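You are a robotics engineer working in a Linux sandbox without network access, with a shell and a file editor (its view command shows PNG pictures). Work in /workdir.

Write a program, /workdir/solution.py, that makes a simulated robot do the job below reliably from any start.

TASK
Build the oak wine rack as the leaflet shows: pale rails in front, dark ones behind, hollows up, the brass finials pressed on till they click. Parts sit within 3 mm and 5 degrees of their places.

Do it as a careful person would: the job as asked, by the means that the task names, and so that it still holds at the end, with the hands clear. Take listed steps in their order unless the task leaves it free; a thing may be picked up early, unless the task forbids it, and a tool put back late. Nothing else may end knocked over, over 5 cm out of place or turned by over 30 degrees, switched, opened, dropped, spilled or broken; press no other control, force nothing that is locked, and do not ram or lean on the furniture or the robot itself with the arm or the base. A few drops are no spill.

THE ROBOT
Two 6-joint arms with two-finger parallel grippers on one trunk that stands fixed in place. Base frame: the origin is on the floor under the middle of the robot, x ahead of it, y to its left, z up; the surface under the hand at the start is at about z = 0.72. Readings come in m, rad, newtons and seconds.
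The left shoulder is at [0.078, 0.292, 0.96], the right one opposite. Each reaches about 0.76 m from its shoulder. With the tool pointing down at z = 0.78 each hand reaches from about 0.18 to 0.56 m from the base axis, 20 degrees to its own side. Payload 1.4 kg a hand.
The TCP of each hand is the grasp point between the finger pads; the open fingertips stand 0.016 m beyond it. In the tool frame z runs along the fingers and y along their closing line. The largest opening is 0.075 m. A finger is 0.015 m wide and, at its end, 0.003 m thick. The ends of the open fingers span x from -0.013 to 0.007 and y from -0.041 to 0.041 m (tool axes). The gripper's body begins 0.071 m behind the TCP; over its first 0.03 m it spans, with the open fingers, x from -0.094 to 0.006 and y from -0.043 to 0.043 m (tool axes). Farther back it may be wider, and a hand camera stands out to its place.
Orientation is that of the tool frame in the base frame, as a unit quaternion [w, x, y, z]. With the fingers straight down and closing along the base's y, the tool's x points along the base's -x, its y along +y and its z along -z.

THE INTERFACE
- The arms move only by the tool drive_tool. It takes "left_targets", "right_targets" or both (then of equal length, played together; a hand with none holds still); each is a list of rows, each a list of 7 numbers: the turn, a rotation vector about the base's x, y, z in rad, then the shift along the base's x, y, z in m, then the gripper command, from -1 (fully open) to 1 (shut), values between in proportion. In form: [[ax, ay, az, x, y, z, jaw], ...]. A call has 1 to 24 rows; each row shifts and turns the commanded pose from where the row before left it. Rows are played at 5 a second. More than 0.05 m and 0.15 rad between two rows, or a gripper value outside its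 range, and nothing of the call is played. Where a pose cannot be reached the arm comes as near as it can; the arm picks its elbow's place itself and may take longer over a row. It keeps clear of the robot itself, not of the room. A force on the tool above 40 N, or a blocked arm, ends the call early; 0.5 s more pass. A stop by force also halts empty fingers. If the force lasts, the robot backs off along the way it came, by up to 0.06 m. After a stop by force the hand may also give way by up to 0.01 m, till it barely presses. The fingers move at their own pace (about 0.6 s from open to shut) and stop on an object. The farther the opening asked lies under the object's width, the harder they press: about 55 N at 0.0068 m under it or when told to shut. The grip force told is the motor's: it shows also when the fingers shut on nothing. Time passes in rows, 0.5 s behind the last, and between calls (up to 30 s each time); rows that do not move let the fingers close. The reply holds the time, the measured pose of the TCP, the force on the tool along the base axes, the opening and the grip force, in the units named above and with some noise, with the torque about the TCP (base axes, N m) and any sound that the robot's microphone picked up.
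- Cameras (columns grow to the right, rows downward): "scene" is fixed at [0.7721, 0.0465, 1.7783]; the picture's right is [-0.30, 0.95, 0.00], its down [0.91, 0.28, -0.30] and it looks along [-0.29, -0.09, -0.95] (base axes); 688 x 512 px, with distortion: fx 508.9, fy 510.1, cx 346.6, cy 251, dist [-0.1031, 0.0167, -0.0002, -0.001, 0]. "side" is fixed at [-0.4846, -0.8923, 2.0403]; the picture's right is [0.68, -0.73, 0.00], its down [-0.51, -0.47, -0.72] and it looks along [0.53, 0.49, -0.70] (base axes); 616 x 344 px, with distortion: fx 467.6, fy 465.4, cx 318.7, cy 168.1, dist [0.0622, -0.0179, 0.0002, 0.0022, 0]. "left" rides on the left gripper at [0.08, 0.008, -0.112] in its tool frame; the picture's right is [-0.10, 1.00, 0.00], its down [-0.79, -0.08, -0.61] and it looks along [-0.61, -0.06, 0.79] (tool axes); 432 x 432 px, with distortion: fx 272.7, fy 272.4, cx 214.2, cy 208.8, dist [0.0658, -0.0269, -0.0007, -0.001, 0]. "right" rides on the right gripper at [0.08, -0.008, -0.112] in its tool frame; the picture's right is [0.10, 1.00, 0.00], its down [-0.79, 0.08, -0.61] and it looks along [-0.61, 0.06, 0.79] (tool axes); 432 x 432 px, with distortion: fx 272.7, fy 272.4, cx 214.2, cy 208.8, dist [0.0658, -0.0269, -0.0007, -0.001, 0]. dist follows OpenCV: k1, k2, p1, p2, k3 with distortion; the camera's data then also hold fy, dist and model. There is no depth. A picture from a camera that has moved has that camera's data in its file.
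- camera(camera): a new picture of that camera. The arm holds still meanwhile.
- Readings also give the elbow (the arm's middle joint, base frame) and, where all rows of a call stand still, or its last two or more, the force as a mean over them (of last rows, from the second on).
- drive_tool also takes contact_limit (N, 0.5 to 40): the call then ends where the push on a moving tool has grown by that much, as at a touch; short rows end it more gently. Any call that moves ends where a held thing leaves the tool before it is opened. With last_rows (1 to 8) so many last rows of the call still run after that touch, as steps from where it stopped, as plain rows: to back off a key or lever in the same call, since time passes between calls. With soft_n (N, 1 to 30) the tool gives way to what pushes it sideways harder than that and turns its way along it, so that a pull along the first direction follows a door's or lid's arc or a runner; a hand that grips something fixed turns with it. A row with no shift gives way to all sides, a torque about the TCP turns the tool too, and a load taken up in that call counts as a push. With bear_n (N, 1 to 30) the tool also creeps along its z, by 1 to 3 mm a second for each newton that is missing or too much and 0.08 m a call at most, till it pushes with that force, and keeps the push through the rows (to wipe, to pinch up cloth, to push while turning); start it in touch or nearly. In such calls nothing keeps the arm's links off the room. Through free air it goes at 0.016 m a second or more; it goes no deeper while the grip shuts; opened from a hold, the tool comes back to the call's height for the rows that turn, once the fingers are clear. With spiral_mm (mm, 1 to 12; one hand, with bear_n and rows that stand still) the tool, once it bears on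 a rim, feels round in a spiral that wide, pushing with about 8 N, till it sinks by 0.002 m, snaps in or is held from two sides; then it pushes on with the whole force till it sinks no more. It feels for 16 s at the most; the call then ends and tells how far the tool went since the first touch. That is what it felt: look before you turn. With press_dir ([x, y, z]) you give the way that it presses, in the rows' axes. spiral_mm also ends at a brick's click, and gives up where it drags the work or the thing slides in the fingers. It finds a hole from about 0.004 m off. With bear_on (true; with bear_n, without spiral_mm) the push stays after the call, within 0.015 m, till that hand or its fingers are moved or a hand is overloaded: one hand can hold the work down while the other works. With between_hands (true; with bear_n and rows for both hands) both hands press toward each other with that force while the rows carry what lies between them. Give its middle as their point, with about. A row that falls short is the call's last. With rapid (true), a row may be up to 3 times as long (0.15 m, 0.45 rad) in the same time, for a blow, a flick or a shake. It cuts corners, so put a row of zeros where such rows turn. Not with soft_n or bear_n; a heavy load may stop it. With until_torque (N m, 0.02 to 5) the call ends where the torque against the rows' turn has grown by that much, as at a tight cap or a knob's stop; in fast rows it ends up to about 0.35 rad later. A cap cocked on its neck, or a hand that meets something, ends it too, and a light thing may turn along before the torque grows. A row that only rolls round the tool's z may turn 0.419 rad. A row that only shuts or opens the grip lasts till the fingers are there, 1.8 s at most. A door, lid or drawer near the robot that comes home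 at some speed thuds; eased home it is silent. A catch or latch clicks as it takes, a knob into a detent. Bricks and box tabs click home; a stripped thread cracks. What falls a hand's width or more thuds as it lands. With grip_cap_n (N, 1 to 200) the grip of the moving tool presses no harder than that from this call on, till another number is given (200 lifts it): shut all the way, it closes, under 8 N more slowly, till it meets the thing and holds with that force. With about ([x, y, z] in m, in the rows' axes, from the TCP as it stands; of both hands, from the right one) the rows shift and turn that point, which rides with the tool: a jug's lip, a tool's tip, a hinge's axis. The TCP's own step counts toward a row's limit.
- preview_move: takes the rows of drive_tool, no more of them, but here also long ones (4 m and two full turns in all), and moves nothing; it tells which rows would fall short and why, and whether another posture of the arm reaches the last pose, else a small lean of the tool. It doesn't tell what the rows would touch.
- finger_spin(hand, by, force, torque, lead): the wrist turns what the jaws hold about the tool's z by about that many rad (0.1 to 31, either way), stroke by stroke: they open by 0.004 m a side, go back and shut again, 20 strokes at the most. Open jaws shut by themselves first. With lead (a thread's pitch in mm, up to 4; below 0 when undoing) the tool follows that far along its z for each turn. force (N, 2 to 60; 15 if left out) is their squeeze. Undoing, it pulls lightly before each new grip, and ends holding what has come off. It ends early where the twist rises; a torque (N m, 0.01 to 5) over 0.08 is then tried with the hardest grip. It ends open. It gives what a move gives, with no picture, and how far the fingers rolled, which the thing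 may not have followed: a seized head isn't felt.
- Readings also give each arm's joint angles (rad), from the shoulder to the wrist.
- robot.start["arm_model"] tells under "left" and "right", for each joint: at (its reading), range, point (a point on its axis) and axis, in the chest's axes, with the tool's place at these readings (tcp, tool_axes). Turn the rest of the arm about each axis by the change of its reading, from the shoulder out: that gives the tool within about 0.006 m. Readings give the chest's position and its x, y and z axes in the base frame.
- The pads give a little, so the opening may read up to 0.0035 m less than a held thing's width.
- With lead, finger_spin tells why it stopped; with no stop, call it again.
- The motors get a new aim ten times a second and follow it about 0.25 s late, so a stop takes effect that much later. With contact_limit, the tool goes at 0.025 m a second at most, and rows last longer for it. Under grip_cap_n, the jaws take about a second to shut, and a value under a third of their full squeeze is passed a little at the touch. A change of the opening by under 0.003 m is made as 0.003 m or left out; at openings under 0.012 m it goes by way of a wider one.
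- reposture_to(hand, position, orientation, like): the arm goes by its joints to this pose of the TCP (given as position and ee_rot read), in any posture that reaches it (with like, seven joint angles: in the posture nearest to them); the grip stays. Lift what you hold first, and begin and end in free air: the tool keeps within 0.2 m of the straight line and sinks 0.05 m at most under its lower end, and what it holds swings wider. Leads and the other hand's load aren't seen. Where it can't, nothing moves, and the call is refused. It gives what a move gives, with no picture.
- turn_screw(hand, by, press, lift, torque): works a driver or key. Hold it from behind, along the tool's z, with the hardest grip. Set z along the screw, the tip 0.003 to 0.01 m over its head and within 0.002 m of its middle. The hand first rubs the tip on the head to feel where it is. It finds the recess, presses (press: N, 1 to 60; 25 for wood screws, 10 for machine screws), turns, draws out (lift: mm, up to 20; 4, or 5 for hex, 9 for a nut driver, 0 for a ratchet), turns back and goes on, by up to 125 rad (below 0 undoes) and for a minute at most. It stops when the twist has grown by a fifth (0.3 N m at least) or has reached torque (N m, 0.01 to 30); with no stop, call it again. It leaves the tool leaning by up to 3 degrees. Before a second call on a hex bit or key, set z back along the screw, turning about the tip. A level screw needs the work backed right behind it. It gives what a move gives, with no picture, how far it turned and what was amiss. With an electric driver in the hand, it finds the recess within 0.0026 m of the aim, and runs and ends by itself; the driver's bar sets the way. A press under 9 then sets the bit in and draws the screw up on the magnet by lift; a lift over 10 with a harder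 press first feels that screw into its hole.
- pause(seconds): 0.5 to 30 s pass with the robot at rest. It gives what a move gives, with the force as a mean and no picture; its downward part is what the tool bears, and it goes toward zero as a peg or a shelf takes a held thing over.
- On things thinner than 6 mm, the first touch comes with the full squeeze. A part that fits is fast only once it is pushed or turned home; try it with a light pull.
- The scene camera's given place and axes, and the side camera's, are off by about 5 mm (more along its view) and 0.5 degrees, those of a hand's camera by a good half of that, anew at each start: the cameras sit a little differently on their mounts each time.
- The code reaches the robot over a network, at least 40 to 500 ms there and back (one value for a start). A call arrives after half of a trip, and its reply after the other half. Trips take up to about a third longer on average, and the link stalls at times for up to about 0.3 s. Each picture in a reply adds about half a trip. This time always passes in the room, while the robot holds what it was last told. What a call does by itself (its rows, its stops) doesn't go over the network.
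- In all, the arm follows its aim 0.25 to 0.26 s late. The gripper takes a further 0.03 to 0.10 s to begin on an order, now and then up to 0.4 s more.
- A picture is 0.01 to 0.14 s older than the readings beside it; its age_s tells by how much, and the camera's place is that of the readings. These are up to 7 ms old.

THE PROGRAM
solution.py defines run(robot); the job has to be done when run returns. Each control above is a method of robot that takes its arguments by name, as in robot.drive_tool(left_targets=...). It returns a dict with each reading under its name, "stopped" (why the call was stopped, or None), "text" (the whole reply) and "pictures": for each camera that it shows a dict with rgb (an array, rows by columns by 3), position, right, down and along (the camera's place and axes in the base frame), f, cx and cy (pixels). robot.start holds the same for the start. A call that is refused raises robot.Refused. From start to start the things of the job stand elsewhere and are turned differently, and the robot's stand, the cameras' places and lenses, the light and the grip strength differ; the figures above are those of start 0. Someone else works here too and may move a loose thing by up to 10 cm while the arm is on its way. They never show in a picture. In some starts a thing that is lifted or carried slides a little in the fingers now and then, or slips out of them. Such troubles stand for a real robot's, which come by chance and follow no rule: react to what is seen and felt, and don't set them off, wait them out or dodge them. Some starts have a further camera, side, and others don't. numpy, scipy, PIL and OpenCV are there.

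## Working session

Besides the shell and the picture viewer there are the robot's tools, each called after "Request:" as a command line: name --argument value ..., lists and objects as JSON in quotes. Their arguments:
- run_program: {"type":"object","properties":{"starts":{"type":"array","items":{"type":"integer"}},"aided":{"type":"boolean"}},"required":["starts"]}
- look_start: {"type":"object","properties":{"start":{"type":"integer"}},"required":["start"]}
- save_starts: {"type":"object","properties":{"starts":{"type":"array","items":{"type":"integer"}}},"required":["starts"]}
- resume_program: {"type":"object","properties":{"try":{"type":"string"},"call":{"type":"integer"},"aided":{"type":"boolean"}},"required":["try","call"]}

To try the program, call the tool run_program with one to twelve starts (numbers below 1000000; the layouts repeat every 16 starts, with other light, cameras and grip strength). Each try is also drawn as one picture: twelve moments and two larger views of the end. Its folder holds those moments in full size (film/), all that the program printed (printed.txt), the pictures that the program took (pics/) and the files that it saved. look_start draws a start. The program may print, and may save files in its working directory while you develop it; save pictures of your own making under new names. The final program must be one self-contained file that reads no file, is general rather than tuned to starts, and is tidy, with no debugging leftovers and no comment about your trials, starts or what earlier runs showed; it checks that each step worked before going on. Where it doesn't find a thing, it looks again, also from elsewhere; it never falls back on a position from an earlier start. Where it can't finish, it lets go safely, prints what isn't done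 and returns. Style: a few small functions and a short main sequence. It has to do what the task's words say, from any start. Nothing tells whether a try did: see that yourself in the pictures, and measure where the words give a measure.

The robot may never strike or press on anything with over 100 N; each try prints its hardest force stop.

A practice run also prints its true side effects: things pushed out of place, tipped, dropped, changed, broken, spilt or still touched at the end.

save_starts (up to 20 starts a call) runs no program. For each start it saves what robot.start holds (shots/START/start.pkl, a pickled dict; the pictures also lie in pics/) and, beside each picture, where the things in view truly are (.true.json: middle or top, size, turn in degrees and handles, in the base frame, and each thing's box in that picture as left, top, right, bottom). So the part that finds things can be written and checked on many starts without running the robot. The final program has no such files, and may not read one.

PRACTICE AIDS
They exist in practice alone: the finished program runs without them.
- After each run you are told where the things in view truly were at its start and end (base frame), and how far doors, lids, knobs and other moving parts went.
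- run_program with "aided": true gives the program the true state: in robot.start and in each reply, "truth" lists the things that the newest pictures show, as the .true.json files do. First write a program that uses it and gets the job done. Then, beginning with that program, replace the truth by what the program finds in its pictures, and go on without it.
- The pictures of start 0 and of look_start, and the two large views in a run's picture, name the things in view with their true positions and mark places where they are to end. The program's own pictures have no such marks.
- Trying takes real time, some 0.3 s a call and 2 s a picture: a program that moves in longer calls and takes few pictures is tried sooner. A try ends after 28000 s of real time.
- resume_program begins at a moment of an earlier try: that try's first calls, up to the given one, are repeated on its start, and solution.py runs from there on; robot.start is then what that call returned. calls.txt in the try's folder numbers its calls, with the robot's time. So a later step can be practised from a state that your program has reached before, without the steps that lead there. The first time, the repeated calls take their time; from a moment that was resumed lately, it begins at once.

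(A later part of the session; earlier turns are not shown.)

```bash
cd /workdir && cat src/h_rig.py src/h_search.py
```

```text
# ---------------------------------------------------------------- both arms and the cameras

TABLE = 0.72
RESTING = spread([2 * MM, 2 * MM, 0], [0, 0, 0.02])
CREEPING = spread([0.2 * MM, 0.1 * MM, 0.2 * MM], np.array([0.1, 0.3, 0.1]) * DEG)
SLIPPING = spread([2 * MM, 0.2 * MM, 2 * MM], np.array([0.5, 3, 0.5]) * DEG)
REACH = np.array([1.0, 1.0, 0.8, 0.5, 0.4, 0.3])


class Trouble(Exception):
    """A step did not go as planned."""


class Missing(Trouble):
    def __init__(self, part):
        super().__init__(f"the {part.kind} is not seen where it should be")
        self.part = part


def between(a, b, step):
    """Rows of joint angles from a to b."""
    return np.linspace(a, b, int(np.linalg.norm((b - a) * REACH) / step) + 2)


def find_path(start, goal, free, random):
    """Joint waypoints from start to goal whose legs are all free, by growing a tree from each end."""
    if free(start, goal):
        return [start, goal]
    trees = [[[start]], [[goal]]]
    for k in range(400):
        grown, other = trees[k % 2], trees[1 - k % 2]
        wish = start + (goal - start) * random.uniform(-0.1, 1.1) + random.normal(size=6) * (0.1 + k / 400) / REACH ** 0.5
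        wish = np.clip(wish, LIMITS[0] + 0.15, LIMITS[1] - 0.15)
        branch = min(grown, key=lambda path: np.linalg.norm((path[-1] - wish) * REACH))
        tip = branch[-1] + (wish - branch[-1]) * min(1, random.uniform(0.1, 0.6) / np.linalg.norm((wish - branch[-1]) * REACH))
        if free(branch[-1], tip):
            grown.append(branch + [tip])
            partner = min(other, key=lambda path: np.linalg.norm((path[-1] - tip) * REACH))
            if free(partner[-1], tip):
                return shorten((grown[-1] + partner[::-1])[::-1 if k % 2 else 1], free)
    return None


def shorten(path, free):
    short = [0]
    while short[-1] < len(path) - 1:
        short.append(next(k for k in range(len(path) - 1, short[-1], -1) if k == short[-1] + 1 or free(path[short[-1]], path[k])))
    return [path[k] for k in short]


def paced(path, speed):
    """A joint path cut into rows that start and end gently."""
    fine = np.vstack([between(a, b, 0.004) for a, b in zip(path, path[1:])])
    tools = link_poses(fine)[6]
    shifts = np.linalg.norm(np.diff(tools[:, :3, 3], axis=0), axis=1)
    turns = Rotation.from_matrix(tools[1:, :3, :3] @ tools[:-1, :3, :3].transpose(0, 2, 1)).magnitude()
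    gone = np.r_[0, np.cumsum(np.maximum(shifts, turns / 3))]
    count = int(1.3 * gone[-1] / (0.2 * speed)) + 1
    share = np.arange(1, count + 1) / count
    share -= 0.3 * np.sin(2 * np.pi * share) / (2 * np.pi)
    return np.stack([np.interp(share * gone[-1], gone, column) for column in fine.T], 1)


class Rig:
    """The robot with all that it believes about itself and the kit."""

    def __init__(self, robot):
        self.robot, self.belief, self.random = robot, Belief(32), np.random.default_rng(0)
        self.arms = [Arm(self.belief, robot.start, side) for side in ("left", "right")]
        self.cameras = {"scene": Frame(self.belief, View(robot.start["pictures"]["scene"]).pose, spread(6 * MM, 0.6 * DEG))}
        self.fixtures = [Thing("stand", STAND, pose(robot.start["chest position"]))]
        self.base = Frame(self.belief, pose(-Z), np.zeros((6, 6)), None, "base", BASE)
        self.lost = [Frame(self.belief, pose(), RESTING, None, kind, SHAPES[kind]) for kind, count in COUNTS.items() for _ in range(count)]
        self.parts, self.unchecked, self.seats = [], set(), rack_seats()
        self.reply, self.snaps = robot.start, 0

    def other(self, arm):
        return self.arms[arm is self.arms[0]]

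    def obstacles(self, arm=None, but=()):
        """All that an arm must keep clear of; with no arm given, all but the arms."""
        parts = [part for part in self.parts if part not in but and (part.carrier is None or arm and part.carrier is not arm)]
        things = [Thing(part.kind, part.shape, part.pose) for part in [self.base] + parts]
        return things + self.fixtures + (self.other(arm).body() if arm else [])

    def lose(self, part):
        self.parts.remove(part)
        self.lost.append(part)
        part.reset(part.pose, RESTING)

    def take_in(self, reply):
        self.reply, self.snaps = reply, self.snaps + ("snap" in str(reply.get("heard")))
        for arm in self.arms:
            arm.read(read_pose(reply, arm.side), arm.angles(reply[arm.side + "_joint angles"]), 0.0007)
            arm.opening = reply[arm.side + "_gripper_width"]

    def drive(self, arm, aims, opening=None, rest=2, rapid=False):
        """Aim at rows of joint angles, then rest for some rows."""
        arm.asked = arm.asked if opening is None else opening
        commands = [np.clip(aim + arm.brace(aim), LIMITS[0] + 0.002, LIMITS[1] - 0.002) for aim in aims]
        tools = link_poses(np.vstack([arm.command] + commands + commands[-1:] * rest))[6]
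        rows = []
        for a, b in zip(tools, tools[1:]):
            shift, angle = np.split(gap(b, a), 2)
            count = int(max(np.linalg.norm(shift) / 0.049, np.linalg.norm(angle) / 0.148) / (3 if rapid else 1)) + 1
            rows += [[*(angle / count).tolist(), *(shift / count).tolist(), max(1 - arm.asked / 0.0375, -1.0)]] * count
        for k in range(0, len(rows), 24):
            self.take_in(self.robot.drive_tool(**{arm.side + "_targets": rows[k:k + 24]}, **{"rapid": True} if rapid else {}))
            if self.reply["stopped"]:
                why = self.reply["stopped"]
                self.anchor(arm)
                raise Trouble(why)
        arm.aim, arm.command = aims[-1], commands[-1]

    def follow(self, arm, path, speed, opening=None):
        """Go along joint waypoints, leading each joint by what its friction holds it back."""
        rows, lead, aims = paced([arm.q, *path], speed), np.clip(arm.aim - arm.q, -2.5 * LAG, 2.5 * LAG), []
        for a, b in zip(np.vstack([arm.q, rows]), rows):
            lead = lead + (arm.lag(np.sign(b - a)) - lead) * np.clip(np.abs(b - a) / 0.003, 0, 1)
            aims.append(b + lead)
        self.drive(arm, aims, opening)

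    def slide(self, arm, goal, speed=0.06, free=True):
        """Go in a straight line to a true pose of the tool."""
        tool, before = arm.pose, arm.q
        path = arm.joints_for(np.array([nudge(tool, share * gap(goal, tool)) for share in np.linspace(0.2, 1, 5)]))
        if margin(path).min() < 0:
            raise Trouble("out of reach")
        self.follow(arm, path, speed)
        if free:
            arm.learn_lags(before)

    def step(self, arm, change, free=True):
        """Turn some joints a little, and leave the others stuck."""
        lead, lag, before = arm.aim - arm.q, arm.lag(np.sign(change)), arm.q
        self.drive(arm, [arm.aim + change + np.where(lag * lead >= 0.6 * lag ** 2, 0, 0.9 * lag - lead)])
        if free:
            arm.learn_lags(before)

    def settle(self, arm, errors, tolerance):
        """Shrink errors, given with their slopes by the joints, by the few joints whose jerks cost least."""
        for _ in range(10):
            error, J = errors()
            if np.linalg.norm(error) < tolerance or arm.strained():
                break
            plans = []
            for used in itertools.product((0, 1), repeat=6):
                change = np.linalg.solve((J * used).T @ (J * used) + 0.03 ** 2 * np.eye(6), (J * used).T @ error)
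                jerks = J * used * JERK * np.where(change * (arm.aim - arm.q) > 0, 1, 1.5)
                plans.append((((error - J @ change) ** 2).sum() + (jerks ** 2).sum(), change))
            cost, change = min(plans, key=lambda plan: plan[0])
            if cost > 0.85 * error @ error:
                break
            self.step(arm, np.where(np.abs(change) > 1e-6, change, 0))
        return np.linalg.norm(errors()[0])

    def settle_at(self, arm, goal, tolerance=0.0018):
        weights = np.repeat([1, 0.06], 3)
        return self.settle(arm, lambda: (gap(goal, arm.pose) * weights, arm.jacobian(arm.pose[:3, 3]) * weights[:, None]), tolerance)

    def anchor(self, arm):
        """Command the arm by an absolute pose, so that its command is known again."""
        q = np.clip(arm.q, LIMITS[0] + 0.02, LIMITS[1] - 0.02)
        tool = arm.foot @ link_poses(q)[6, 0]
        quaternion = np.roll(Rotation.from_matrix(tool[:3, :3]).as_quat(), 1)
        self.take_in(self.robot.reposture_to(hand=arm.side, position=tool[:3, 3].tolist(), orientation=quaternion.tolist()))
        arm.aim = arm.command = q

    def travel(self, arm, goal, opening=None):
        """Go to joint angles by a way that keeps the arm and its load clear of everything."""
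        if margin(goal) < 0:
            raise Trouble("out of reach")
        things, widest, ends = self.obstacles(arm), max(arm.opening, opening or 0), np.array([arm.q, goal])
        rooms = np.array([arm.room(end, widest, things, arm.held) for end in ends]) - 0.002

        def free(growth, a, b):
            rows = between(a, b, 0.03)
            spare = (rooms + growth * np.linalg.norm((rows[:, None] - ends) * REACH, axis=2)).min(1, keepdims=True)
            return arm.room(rows, widest, things, arm.held, np.minimum(spare, 0.015 + growth / 8)) > 0

        paths = (find_path(arm.q, goal, functools.partial(free, growth), self.random) for growth in (0.1, 0.03, 0))
        path = next(filter(None, paths), None)
        if path is None:
            raise Trouble("no free way")
        arm.lags = (arm.lags + LAG) / 2
        self.follow(arm, path[1:], 0.18, opening)

    def view(self, name, picture=None):
        """A new picture, with what the robot covers in it masked."""
        view = View(picture or self.robot.camera(camera=name)["pictures"][name], self.cameras.get(name))
        for arm in self.arms:
            if arm.side == name:
                arm.read(view.pose @ inv(arm.mount), arm.q, 0.0002)
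                view.camera = arm.camera
        view.pose = view.camera.pose
        view.blot(view.free, [thing for arm in self.arms for thing in arm.body()[-1 if arm.side == name else 0:]])
        return view

    def look(self, names, watched=()):
        """Take pictures and correct the belief by them; returns the edges that were sought."""
        return self.study([self.view(name) for name in names], watched)

    def study(self, views, watched=()):
        for part in watched:
            part.loosen(CREEPING if part.carrier else RESTING / 100)
        doubts = [(arm.drift, np.diag(DRIFT ** 2)) for arm in self.arms if any(view.camera is arm.camera for view in views)]
        doubts += [(part.slot, SLIPPING if part.carrier else RESTING) for part in watched]
        return best_fit(self.belief, views, [self.base] + self.parts, watched, doubts, 4 if watched else 8)

    def find_fingers(self, arm, picture):
        """Learn how a hand's camera sits from where it shows the fingers."""
        view = View(picture, arm.camera)
        fit(self.belief, [view], lambda view, _: FingerEdges(view, arm), (20, 14, 10, 7, 5, 3, 2, 2, 2))
# ---------------------------------------------------------------- finding things

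CELL = 3 * MM
RAIL_RESTS = {0: [0], 90: [0, 180], 180: [0]}
RESTS = {"dark rail": RAIL_RESTS, "pale rail": RAIL_RESTS, "post": {0: [0], 90: [0, 180]}, "tie": {0: [0]},
         "finial": {0: [0], 90: range(0, 360, 45)}}


def spine(shape, pitch):
    """Points along the middle of a shape."""
    low, high = shape.bounds[0], shape.bounds[-1]
    half = np.eye(3)[np.argmax(high - low)] * ((high - low).max() / 2 - 0.007)
    return (low + high) / 2 + np.linspace(-half, half, int(2 * half.max() / pitch) + 2)


def scan(view, likeness, points, yaws, around, width):
    """Scores and poses near a place at which the points, turned by some yaw, best lie on patches of that width."""
    cells = np.stack(np.meshgrid(np.arange(-0.4, 0.4, CELL), np.arange(-0.65, 0.65, CELL), [0], indexing="ij"), -1)[:, :, 0] + around

    @functools.lru_cache(None)
    def layer(height):
        pixels = view.project(cells.reshape(-1, 3) + Z * height)
        image = view.sample(likeness, pixels.reshape(*cells.shape[:2], 2)) * view.shows(pixels, 0).reshape(cells.shape[:2])
        return cv2.GaussianBlur(image, (0, 0), 1.7) - cv2.GaussianBlur(image, (0, 0), width / CELL)

    scores = np.array([sum(np.roll(layer(round(z, 3)), (-round(x / CELL), -round(y / CELL)), (0, 1))
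                           for x, y, z in points @ turn(Z * yaw).T) for yaw in yaws]) / len(points)
    best = scores.max(0)
    peaks = np.argwhere((best >= cv2.dilate(best, np.ones((11, 11)))) & (best > 0.12))
    found = [(best[i, j], pose(cells[i, j], turn(Z * yaws[scores[:, i, j].argmax()]))) for i, j in peaks]
    return sorted(found, key=lambda peak: -peak[0])


def find_base(rig, view):
    """Find the base board by its colour and fit the mat round it; it then fixes the frame for all else."""
    points = np.array(list(itertools.product(np.linspace(-92, 92, 9), np.linspace(-117, 117, 11), [16]))) * MM
    for _, T in scan(view, view.likeness("green"), points, np.arange(-60, 61, 2) * DEG, (0.5, 0, TABLE + 0.018), 0.15)[:3]:
        rig.base.reset(T, spread([5 * MM, 5 * MM, 0], [0, 0, 1.5 * DEG]))
        if (support(best_fit(rig.belief, [view], [rig.base], doubts=[(rig.base.slot, RESTING)])) or 0) > 0.55:
            rig.belief.fix(rig.base.slot)
            return True
    return False


def on_floor(rig, shape, T, eye):
    """A pose over the mat, moved along the line of sight till it rests on what is really under it."""
    drop = min(cast([rig.base], point + Z, -Z[None])[0][0] - point[2] for point in apply(T, spine(shape, 0.004)))
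    rise = max(1 - drop - rig.base.pose[2, 3], -0.018)
    return pose((eye - T[:3, 3]) * rise / (eye[2] - T[2, 3])) @ T


def overlaps(rig, shape, T):
    return clearance(rig.obstacles(), apply(T, spine(shape, 0.01))) < 0.002


def at_rest(shape, tilt):
    """The pose of a shape that lies on level ground, tipped about its x."""
    T = pose(R=turn(X * tilt * DEG))
    return raised(T, -apply(T, shape.bounds)[:, 2].min())


def spun(T, angles):
    return [nudge(T, np.r_[0, 0, 0, Z * angle * DEG]) for angle in angles]


def guesses(rig, view, kind, count):
    """Likely poses for a part of this kind among what the known things leave unexplained."""
    shape, colour, found = SHAPES[kind], SHAPES[kind].solids[0].colour, []
    likeness = view.blot(view.blot(view.likeness(colour), rig.parts), [rig.base], colour)
    for tilt, angles in RESTS[kind].items():
        points = apply(at_rest(shape, tilt), spine(shape, 0.022))
        yaws = np.arange(0, np.pi, CELL / (np.abs(points[:, :2]).max() + 0.001))
        peaks = ((score, on_floor(rig, shape, T @ at_rest(shape, tilt), view.pose[:3, 3]))
                 for score, T in scan(view, likeness, points, yaws, rig.base.pose[:3, 3], 0.02)
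                 if (np.abs(apply(inv(rig.base.pose), T[:3, 3]) + X * 0.04) < [0.24, 0.5, 1]).all())
        free = itertools.islice(((score, T) for score, T in peaks if not overlaps(rig, shape, T)), count)
        found += [(score, guess) for score, T in free for guess in spun(T, angles)]
    return found


def fit_part(rig, view, part, T):
    """Fit one part alone from a guessed pose; returns how well its edges agree, favouring the upright."""
    part.reset(T, spread([3 * MM, 3 * MM, 0.3 * MM], [0.003, 0.003, min(0.3, 4 * MM / np.abs(part.shape.bounds).max())]))
    things = [rig.base, part] + [other for other in rig.parts if other is not part]
    edges, = fit(rig.belief, [view], lambda view, _: Edges(view, things, 2, part), (6, 4, 2.5, 2))
    weights = np.where(edges.shading, 0.5, 1)
    return edges.hits() @ weights / (weights.sum() + 4) + 0.05 * (T[2, 2] > 0.9)


def ranked(rig, view, part, guesses):
    """Agreement and fitted pose for scored guesses, the best first; the belief stays as it was."""
    belief, found = rig.belief, []
    mean, cov, guess = belief.mean, belief.cov, part.guess
    for score, T in guesses:
        belief.mean, belief.cov = mean.copy(), cov.copy()
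        found.append((fit_part(rig, view, part, T), score, part.pose))
    belief.mean, belief.cov, part.guess = mean, cov, guess
    rig.found = sorted(found, key=lambda guess: -guess[0] - guess[1])
    return [(agreement, T) for agreement, _, T in rig.found]


def find_parts(rig, view, kind):
    """Look for the lost parts of one kind."""
    lost = [part for part in rig.lost if part.kind == kind]
    for agreement, T in ranked(rig, view, lost[0], guesses(rig, view, kind, len(lost) + 2)) if lost else ():
        if lost and agreement > 0.6 and not overlaps(rig, SHAPES[kind], T):
            part = min(lost, key=lambda part: np.linalg.norm(gap(part.pose, T)[:3]))
            fit_part(rig, view, part, T)
            lost.remove(part)
            rig.lost.remove(part)
            rig.parts.append(part)
            rig.unchecked.add(part)


def check_part(rig, view, part):
    """Settle from a near view which way up a part lies."""
    T, shape = part.pose, part.shape
    ground = pose([*T[:2, 3], apply(T, shape.bounds)[:, 2].min()], turn(Z * np.arctan2(T[1, 0], T[0, 0])))
    ways = [(0, way) for tilt, angles in RESTS[part.kind].items() for way in spun(ground @ at_rest(shape, tilt), angles)]
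    agreement, T = ranked(rig, view, part, ways)[0]
    if agreement > 0.55:
        fit_part(rig, view, part, T)
        rig.unchecked.remove(part)
```

```bash
cd /workdir && cat src/i_plan.py src/j_skills.py
```

```text
# ---------------------------------------------------------------- choosing grips


@dataclass(eq=False)
class Grip:
    """A way to hold a part: the tool's pose in the part's frame."""
    tool: np.ndarray
    width: float
    cost: float = 0.0
    pickable: bool = True

    @property
    def opening(self):
        return self.width + (0.02 if self.pickable else 0.012)


def grips_about(closing, ahead, point, width, inset=0, back=0, cost=0, pickable=True):
    """Grips that close along one line, turned about it in steps; the TCP is inset towards a face, or back from the point."""
    grips = []
    for angle, flip in itertools.product(np.arange(0, 360, 7.5) * DEG, (1, -1)):
        z = turn(closing * angle) @ ahead
        place = np.array(point) - inset * unit(ahead * (z @ ahead)) - back * z
        grips.append(Grip(pose(place * MM, np.array([np.cross(flip * closing, z), flip * closing, z]).T), width * MM, cost, pickable))
    return grips


def all_grips(kind):
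    if kind == "post":
        return [grip for z, back in ((8, 0), (22, 0), (15, 10)) for grip in grips_about(Y, -Z, (0, 0, z), 24, back=back, cost=back / 20)]
    if kind == "finial":
        return [grip for back, cost in ((9.5, 0), (12, 0.3)) for grip in grips_about(Y, -Z, (0, 0, -1), 21, back=back, cost=cost)
                + grips_about(Z, X, (0, 0, -1), 28, back=back, cost=cost + 1)[:2]]
    if kind == "tie":
        return [grip for x in (0, 25, 60) for grip in grips_about(Y, -Z, (x, 0, 0), 24, 8, cost=x / 100)]
    slant = unit(Y + Z)
    return ([grip for x in (0, 90) for grip in grips_about(Y, -Z, (x, 0, 0), 24, 9, cost=x / 200)
             + grips_about(Z, Y, (x, 0, 0), 24, 6, cost=x / 200 + 0.1)]
            + [grip for x in (-90, 0, 90)
               for grip in grips_about(slant, np.cross(slant, X), (x, 0, 0), 34, 5, cost=abs(x) / 200 + 0.1, pickable=False)])


def hand_room(grip, opening, thing, backs=(0, 0.02, 0.04)):
    hand = hand_points(round(opening / MM))
    tools = np.array([grip.tool @ pose(-back * Z) for back in backs])
    return clearance([thing], carry(tools, hand[:, :3]), np.tile(hand[:, 3], len(backs)))


@functools.lru_cache(None)
def grips_of(kind):
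    """The grips in which the hand itself stays clear of the part."""
    part = Thing(kind, SHAPES[kind])
    return [grip for grip in all_grips(kind) if hand_room(grip, grip.opening, part) > 0.0055]


@functools.lru_cache(None)
def twins(kind):
    """The turns that leave a part as it was."""
    if kind in ("post", "finial"):
        return np.array([pose(R=turn(Z * angle * DEG)) for angle in range(0, 360, 15)])
    return np.array([pose(R=turn(axis * np.pi)) for axis in ((0 * Z, Z, X, Y) if kind == "tie" else (0 * Z, Z))])


def raised(T, height):
    return pose(Z * height) @ T


def backed(T, distance):
    return T @ pose(-Z * distance)


@dataclass
class Hold:
    """An arm with a grip on a part somewhere, and how well that suits; the tool's pose is part @ twin @ grip."""
    arm: Arm
    grip: Grip
    twin: np.ndarray
    cost: float
    short: float = 0.0

    @property
    def tool(self):
        return self.twin @ self.grip.tool


def cost_of(option):
    return option.cost


def strain(q):
    """A cost for joint angles along the last but one axis that come near their limits."""
    least = margin(q).min(-1)
    return np.where(least > 0.06, (np.maximum(0.35 - least, 0) / 0.3) ** 2 + 0.05 * np.abs(q[..., 0, 4:]).sum(-1), np.inf)


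def tightness(room):
    return np.inf if room < 0.0025 else (max(0.012 - room, 0) / 0.012) ** 2


def holds(arm, kind, grips, place, rise, things, shorts=(0.0,)):
    """For each grip that allows it, the best way to have it on a part at place, to lift that and to back off."""
    if not grips:
        return []
    tools = place @ twins(kind) @ np.array([grip.tool for grip in grips])[:, None]
    stages = np.stack([tools, backed(tools, 0.02), backed(tools, 0.045), raised(tools, rise / 2), raised(tools, rise)], 2)
    q = arm.joints_for(stages)
    costs, found = strain(q), []
    for i, grip in enumerate(grips):
        best = Hold(arm, grip, None, np.inf)
        for k, short in itertools.product(np.argsort(costs[i]), shorts):
            cost = costs[i, k] + (0.3 + 12 * short) * bool(short)
            if cost < best.cost - 0.03:
                rows = arm.joints_for(np.r_[raised(stages[i, k, :3], short), stages[i, k, 3:]]) if short else q[i, k]
                cost += tightness(arm.room(rows, grip.opening, things))
                best = min(best, Hold(arm, grip, twins(kind)[k], cost, short), key=cost_of)
        found += [best] * bool(best.cost < np.inf)
    return sorted(found, key=cost_of)


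@dataclass
class Meeting:
    """Where the giver brings a part, as joint angles, and how the other hand takes it there."""
    q: np.ndarray
    take: Hold
    cost: float


@functools.lru_cache(None)
def middle_poses():
    """Many tool poses in front of the robot."""
    random = np.random.default_rng(0)
    poses = np.tile(np.eye(4), (24000, 1, 1))
    poses[:, :3, :3] = Rotation.from_quat(random.normal(size=(len(poses), 4))).as_matrix()
    poses[:, :3, 3] = random.uniform([0.22, -0.25, TABLE + 0.08], [0.55, 0.25, TABLE + 0.42], (len(poses), 3))
    return poses


def hands_apart(grip, other):
    """Whether one hand can take a part by a grip while the other holds it."""
    jaws = Thing("jaws", jaw_shape(round(other.opening / MM)), other.tool, 0.02)
    return hand_room(grip, grip.opening, jaws) > 0.012


def find_meeting(rig, giver, grip, kind, offers, things):
    """The best way to pass a part from this grip to one of the other arm's holds, or None."""
    taker, tools = rig.other(giver), middle_poses()
    tools = tools[margin(giver.joints_for(tools)) > 0.15]
    giving, places = giver.joints_for(np.stack([tools, backed(tools, 0.045)], 1)), tools @ inv(grip.tool)
    ease = strain(giving) + 2 * (places[:, 2, 3] - TABLE) + 0.5 * (1 - np.abs(places[:, 2, 2]))
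    ease += 8 * np.maximum(-0.18 - apply(inv(rig.base.pose), places[:, :3, 3])[:, 0], 0)
    takes = (Hold(taker, offer.grip, twin, offer.cost + offer.grip.cost) for offer in offers if offer.arm is taker for twin in twins(kind)[:4])
    options = []
    for take in itertools.islice((take for take in takes if hands_apart(Grip(take.tool, take.grip.width), grip)), 14):
        taking = taker.joints_for(np.stack([places @ take.tool, backed(places @ take.tool, 0.045)], 1))
        costs = take.cost + ease + strain(taking)
        options += [(costs[k], k, taking[k], take) for k in np.argsort(costs)[:60] if costs[k] < np.inf]
    for cost, k, taking, take in sorted(options, key=lambda option: option[0]):
        if (clearance(things, apply(places[k], SHAPES[kind].skin), 0.02) > 0.01
                and taker.room(taking, take.grip.opening, things + giver.body(giving[k, 0])) > 0.015
                and giver.room(giving[k], grip.opening, things + taker.body(taking[0])) > 0.015):
            return Meeting(giving[k, 0], take, cost + 1)
    return None
# ---------------------------------------------------------------- taking and fitting parts

PARKED = np.array([0.45, -0.07, 0.15, 1.41, -0.34, 1.31])


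@dataclass(eq=False)
class Seat:
    """A place in the rack: the kind of part, the pegs that it goes over, and how deep."""
    kind: str
    pegs: list
    tier: int
    depth: float
    part: Frame = None
    done: bool = False


def rack_seats():
    """The leaflet's steps in order; within a step, the back comes first."""
    seats = []
    for tier in range(3):
        seats += [Seat("dark rail", [0, 1], tier, 42 * MM), Seat("pale rail", [2, 3], tier, 42 * MM)]
        seats += [Seat("post", [k], tier, 18 * MM) for k in range(4) if tier < 2]
    return seats + [Seat("tie", [k, k + 2], 2, 18 * MM) for k in (0, 1)] + [Seat("finial", [k], 2, 10 * MM) for k in range(4)]


def peg_tips(rig, seat):
    if seat.tier == 0:
        return apply(rig.base.pose, [np.array([*PEGS[k], 58]) * MM for k in seat.pegs])
    posts = [s.part for k in seat.pegs for s in rig.seats if (s.kind, s.pegs, s.tier) == ("post", [k], seat.tier - 1)]
    return np.array([apply(post.pose, Z * 76 * MM) for post in posts])


def seated_pose(rig, seat):
    """Where the part belongs, going by the pegs as they stand."""
    tips, up = peg_tips(rig, seat), rig.base.pose[:3, 2]
    along = tips[0] - tips[-1] if len(tips) > 1 else rig.base.pose[:3, 0]
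    across = unit(np.cross(up, along))
    return pose(tips.mean(0) - up * (seat.depth + SHAPES[seat.kind].bounds[0, 2]), np.array([np.cross(across, up), across, up]).T)


def mouths(part):
    """The lower openings of a part's holes."""
    half = {"tie": 80 * MM, "pale rail": 110 * MM, "dark rail": 110 * MM}.get(part.kind, 0)
    T = part.pose
    return apply(T, [[x, 0, part.shape.bounds[0, 2] * np.sign(T[2, 2])] for x in ((-half, half) if half else (0,))])


def park(rig, arm):
    goal = PARKED * [arm.sign, 1, 1, 1, arm.sign, arm.sign]
    if np.abs(goal - arm.q).max() > 0.1:
        rig.travel(arm, goal, None if arm.held else 0.075)


def seen(rig, cameras, part):
    """Look at a part; returns whether it is about where it was thought to be."""
    return (support(rig.look(cameras, [part]), part) or 0) > 0.4


def grasp(rig, part, hold):
    """Shut the fingers on a part that lies between them; from then on it rides with the hand."""
    arm, grip = hold.arm, hold.grip
    rig.drive(arm, [arm.aim], grip.width + 0.002, rest=0)
    rig.drive(arm, [arm.aim], 0.0)
    if abs(arm.opening + 0.001 - grip.width) > 0.004:
        raise Trouble(f"the {part.kind} is not between the fingers")
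    off = gap(inv(arm.pose) @ part.pose @ hold.twin, inv(grip.tool))
    local = nudge(inv(grip.tool), off * [1, 0, 1, not grip.pickable, 1, not grip.pickable])
    part.reset(local, spread([0.8 * MM, 0.4 * MM, 0.8 * MM], (np.array([0.6, 1, 0.6]) if grip.pickable else 1.5) * DEG), arm)
    arm.held, arm.grip = part, grip


def close_in(rig, part, hold, cameras):
    """Bring the open fingers round a part, looking at it on the way."""
    arm = hold.arm
    for back in (0.018, 0.0):
        if not seen(rig, cameras, part):
            raise Missing(part)
        rig.slide(arm, backed(part.pose @ hold.tool, back))
    if rig.settle_at(arm, part.pose @ hold.tool) > 0.005:
        raise Trouble(f"the hand does not get round the {part.kind}")


def pick(rig, part, hold):
    arm = hold.arm
    part.loosen(RESTING / 10)
    rig.travel(arm, arm.joints_for(backed(part.pose @ hold.tool, 0.045)), hold.grip.opening)
    close_in(rig, part, hold, [arm.side])
    grasp(rig, part, hold)
    rig.slide(arm, raised(arm.pose, 0.04))
    rig.look([arm.side], [part])


def hand_over(rig, giver, meeting):
    part, hold, taker = giver.held, meeting.take, meeting.take.arm
    rig.travel(giver, meeting.q)
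    rig.travel(taker, taker.joints_for(backed(part.pose @ hold.tool, 0.045)), hold.grip.opening)
    close_in(rig, part, hold, [taker.side, giver.side])
    grasp(rig, part, hold)
    giver.held = None
    rig.drive(giver, [giver.aim], giver.grip.opening + 0.008)
    rig.slide(giver, backed(giver.pose, 0.045))
    rig.look([taker.side, giver.side], [part])


def sight_doubt(eyes, points, things):
    """How uncertain the points' level places stay when seen from these eyes."""
    knowledge = np.tile(np.eye(3), (len(points), 1, 1))
    for eye in eyes:
        rays, far = unit(points - eye[:3, 3]), np.linalg.norm(points - eye[:3, 3], axis=1)
        x, y, z = (rays @ eye[:3, :3]).T
        seen = (np.abs(x) < 0.7 * z) & (y > -0.7 * z) & (y < 0.05 * z) & (cast(things, eye[:3, 3], rays)[0] > far - 0.02)
        knowledge += (seen / far ** 2)[:, None, None] * (np.eye(3) - rays[:, None] * rays[:, :, None])
    return np.linalg.inv(knowledge)[:, [0, 1, 2], [0, 1, 2]].mean(0) @ [1, 1, 0.3]


def watch(rig, arm, points, bodies, eyes=()):
    """Bring a free hand to where its camera adds most to the other eyes, clear of these bodies."""
    cameras = []
    for far, around, above, roll in itertools.product((0.22, 0.28, 0.35), range(0, 360, 15), (20, 35, 50, 65), (-70, -35, 0, 35, 70)):
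        R = turn(Z * around * DEG) @ turn(Y * above * DEG) @ turn(X * roll * DEG) @ np.array([Y, Z, X]).T
        cameras.append(pose(points.mean(0) - far * R[:, 2], R @ turn(-0.33 * X)))
    q = arm.joints_for(np.array(cameras) @ inv(arm.camera.local))
    things = rig.obstacles(arm) + bodies
    costs = strain(q[:, None]) * 0.03 + 0.01 * np.linalg.norm((q - arm.q) * REACH, axis=1)
    best = (np.inf, None)
    for k in np.argsort(costs)[:150]:
        if costs[k] < best[0] and arm.room(q[k], arm.opening, things) >= 0.02:
            best = min(best, (costs[k] + sight_doubt([*eyes, cameras[k]], points, things + [rig.other(arm).held] * bool(rig.other(arm).held)), k))
    if best[1] is not None:
        rig.travel(arm, q[best[1]])
    return [arm.side] * (best[1] is not None)


def aim_errors(rig, arm, seat, offset):
    """How far the holes would miss the pegs if the shoulder alone lowered them; also their height and tilt."""
    part, tips, errors, slopes = arm.held, peg_tips(rig, seat), [], []
    for mouth in mouths(part):
        J = arm.jacobian(mouth)
        miss = min(tips - mouth, key=np.linalg.norm)
        rows = np.array([[1, 0, -J[0, 1] / J[2, 1]], [0, 1, -J[1, 1] / J[2, 1]], [0, 0, 0.4]]) / np.sqrt(len(tips))
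        errors.append(rows @ (miss + offset * [1, 1, 0]) + rows[2] * offset[2])
        slopes.append(rows @ J[:3])
    up = part.pose[:3, 2] * np.sign(part.pose[2, 2])
    return np.concatenate(errors + [0.04 * np.cross(up, rig.base.pose[:3, 2])[:2]]), np.vstack(slopes + [0.04 * J[3:5]])


def sunk(rig, part, seat):
    """How far each hole has come down over its peg."""
    return peg_tips(rig, seat)[:, 2].mean() - mouths(part)[:, 2]


def astray(rig, part, seat):
    """How far the worst hole is beside its peg."""
    return np.linalg.norm((mouths(part)[:, None] - peg_tips(rig, seat))[..., :2], axis=2).min(1).max()


def engage(rig, arm, seat, twin, cameras):
    """Get the holes of the held part over the pegs' tips and a little way down."""
    part = arm.held
    for attempt in range(5):
        aside = np.r_[rig.random.normal(size=2), 0] * 0.4 * MM * (attempt > 1)
        errors = functools.partial(aim_errors, rig, arm, seat, Z * 0.004 + aside)
        rig.slide(arm, raised(seated_pose(rig, seat), seat.depth + 0.006) @ twin @ inv(part.local), 0.04)
        for _ in range(4):
            rig.look(cameras, [part])
            before = arm.aim
            if np.linalg.norm(errors()[0]) > 0.0011:
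                rig.settle(arm, errors, 0.0008)
            if arm.aim is before:
                break
        lever = -arm.jacobian(part.pose[:3, 3])[2, 1]
        for longest in (0.02, 0.004, 0.004, 0.004):
            if sunk(rig, part, seat).min() < 0.005:
                rig.step(arm, np.eye(6)[1] * min(0.007 - sunk(rig, part, seat).min(), longest) / lever, free=False)
        if sunk(rig, part, seat).min() > 0.004:
            return
    raise Trouble(f"the {part.kind} does not go over its pegs")


def let_go(rig, arm, rests_at, drop):
    """Open the hand and draw it back; the part is to drop by so much."""
    part, arm.held = arm.held, None
    part.reset(rests_at, spread([0.5 * MM, 0.5 * MM, 1 * MM + drop / 10], 0.004 + drop / 3))
    rig.drive(arm, [arm.aim], arm.grip.opening)
    rig.slide(arm, backed(arm.pose, 0.045))


def place(rig, seat, hold):
    """Fit the held part over its pegs while the other hand watches."""
    arm, part = hold.arm, hold.arm.held

    def tool(height):
        return raised(seated_pose(rig, seat), height) @ hold.twin @ inv(part.local)

    rig.travel(arm, arm.joints_for(tool(seat.depth + 0.02)))
    ahead = [thing for T in (tool(hold.short), backed(tool(hold.short), 0.045)) for thing in arm.body(arm.joints_for(T))]
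    points = np.vstack([peg_tips(rig, seat) + Z * z for z in (-0.008, 0.008)])
    cameras = [arm.side] + watch(rig, rig.other(arm), points, ahead, [arm.camera.pose])
    if not seen(rig, cameras + ["scene"] * (len(seat.pegs) > 1), part):
        raise Missing(part)
    engage(rig, arm, seat, hold.twin, cameras)
    rig.slide(arm, tool(hold.short), 0.025, free=False)
    if not seen(rig, cameras, part) or sunk(rig, part, seat).min() < 0.004 or astray(rig, part, seat) > 0.003:
        raise Trouble(f"the {part.kind} has not gone over its pegs")
    seat.part = part
    let_go(rig, arm, seated_pose(rig, seat) @ hold.twin, seat.depth - sunk(rig, part, seat).min())
    if not seen(rig, cameras, part):
        raise Missing(part)


def fingertip(tool):
    """The lowest point on the end of the shut fingers, in the tool's frame."""
    return np.array([np.clip(-40 * tool[2, 0], -6.5, 6.5), 0, 16]) * MM


def pressing_pose(rig, point):
    """The arm and tool pose whose shut fingertips bear on a point from above with the least give in the joints."""
    tools = [pose(R=turn(Z * yaw * DEG) @ turn(-Y * pitch * DEG) @ turn(X * lean * DEG) @ DOWN)
             for yaw, pitch, lean in itertools.product(range(-180, 180, 10), range(-10, 80, 4), (-15, 0, 15))]
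    tools, options = np.array([pose(point - apply(tool, fingertip(tool))) @ tool for tool in tools]), []
    for arm in rig.arms:
        q = arm.joints_for(np.stack([tools, raised(tools, 0.02)], 1))
        for k in np.flatnonzero(strain(q) < np.inf):
            give = np.linalg.norm(jacobian(arm.links(q[k, 0])[:, 0], point)[2] / STIFFNESS)
            options.append((100 * give + 0.3 * strain(q[k]) + 0.3 * tools[k, 2, 2] + rig.random.uniform(0, 0.05), arm, tools[k]))
    for _, arm, tool in sorted(options, key=lambda option: option[0]):
        if arm.room(arm.joints_for(raised(tool, 0.012)), 0, rig.obstacles()) > 0.007:
            return arm, tool
    raise Trouble("no hand can press there")


def push_down(rig, arm, force):
    """Raise the push of the fingertips to this force and take it off again; a firm one may end as a blocked move."""
    lead = -force * arm.jacobian(apply(arm.pose, fingertip(arm.pose)))[2] / STIFFNESS
    with contextlib.suppress(Trouble):
        rig.drive(arm, [arm.aim + share * lead for share in (0.15, 0.4, 0.7, 1, 1, 1, 0.6, 0.3, 0)], rapid=True)


def press(rig, part, spot, travel, forces):
    """Push a spot on a part down with the shut fingertips, ever harder till something snaps."""
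    arm, tool = pressing_pose(rig, apply(part.pose, spot))
    park(rig, rig.other(arm))
    rig.travel(arm, arm.joints_for(raised(tool, 0.02)), 0.0)
    snaps = rig.snaps
    for force in (*forces, None):
        if not seen(rig, [arm.side], part):
            raise Missing(part)
        if force is None or rig.snaps > snaps:
            break
        tool = pose(apply(part.pose, spot) - apply(tool, fingertip(tool))) @ tool
        rig.slide(arm, raised(tool, 0.003))
        rig.settle_at(arm, raised(tool, 0.003))
        rig.slide(arm, raised(tool, -travel), 0.02, free=False)
        push_down(rig, arm, force)
        rig.slide(arm, raised(tool, 0.02))
        part.loosen(spread([0, 0, travel], travel / 0.5))


def drive_home(rig, seat):
    """Press a finial till it snaps, and any other part where it sits high."""
    part = seat.part
    heights = seat.depth - sunk(rig, part, seat)
    if seat.kind == "finial":
        snapped = sum(other.done for other in rig.seats if other.kind == "finial")
        if rig.snaps == snapped:
            press(rig, part, Z * 13.3 * MM, 0.002, (19, 25, 31, 37))
        seat.done = rig.snaps > snapped
    elif heights.max() > 0.0025:
        inboard = 0.8 * apply(inv(part.pose), mouths(part)[heights.argmax()])[0]
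        press(rig, part, [inboard, 0, part.shape.bounds[-1, 2] * np.sign(part.pose[2, 2])], heights.max(), (8,))
    else:
        seat.done = True
```

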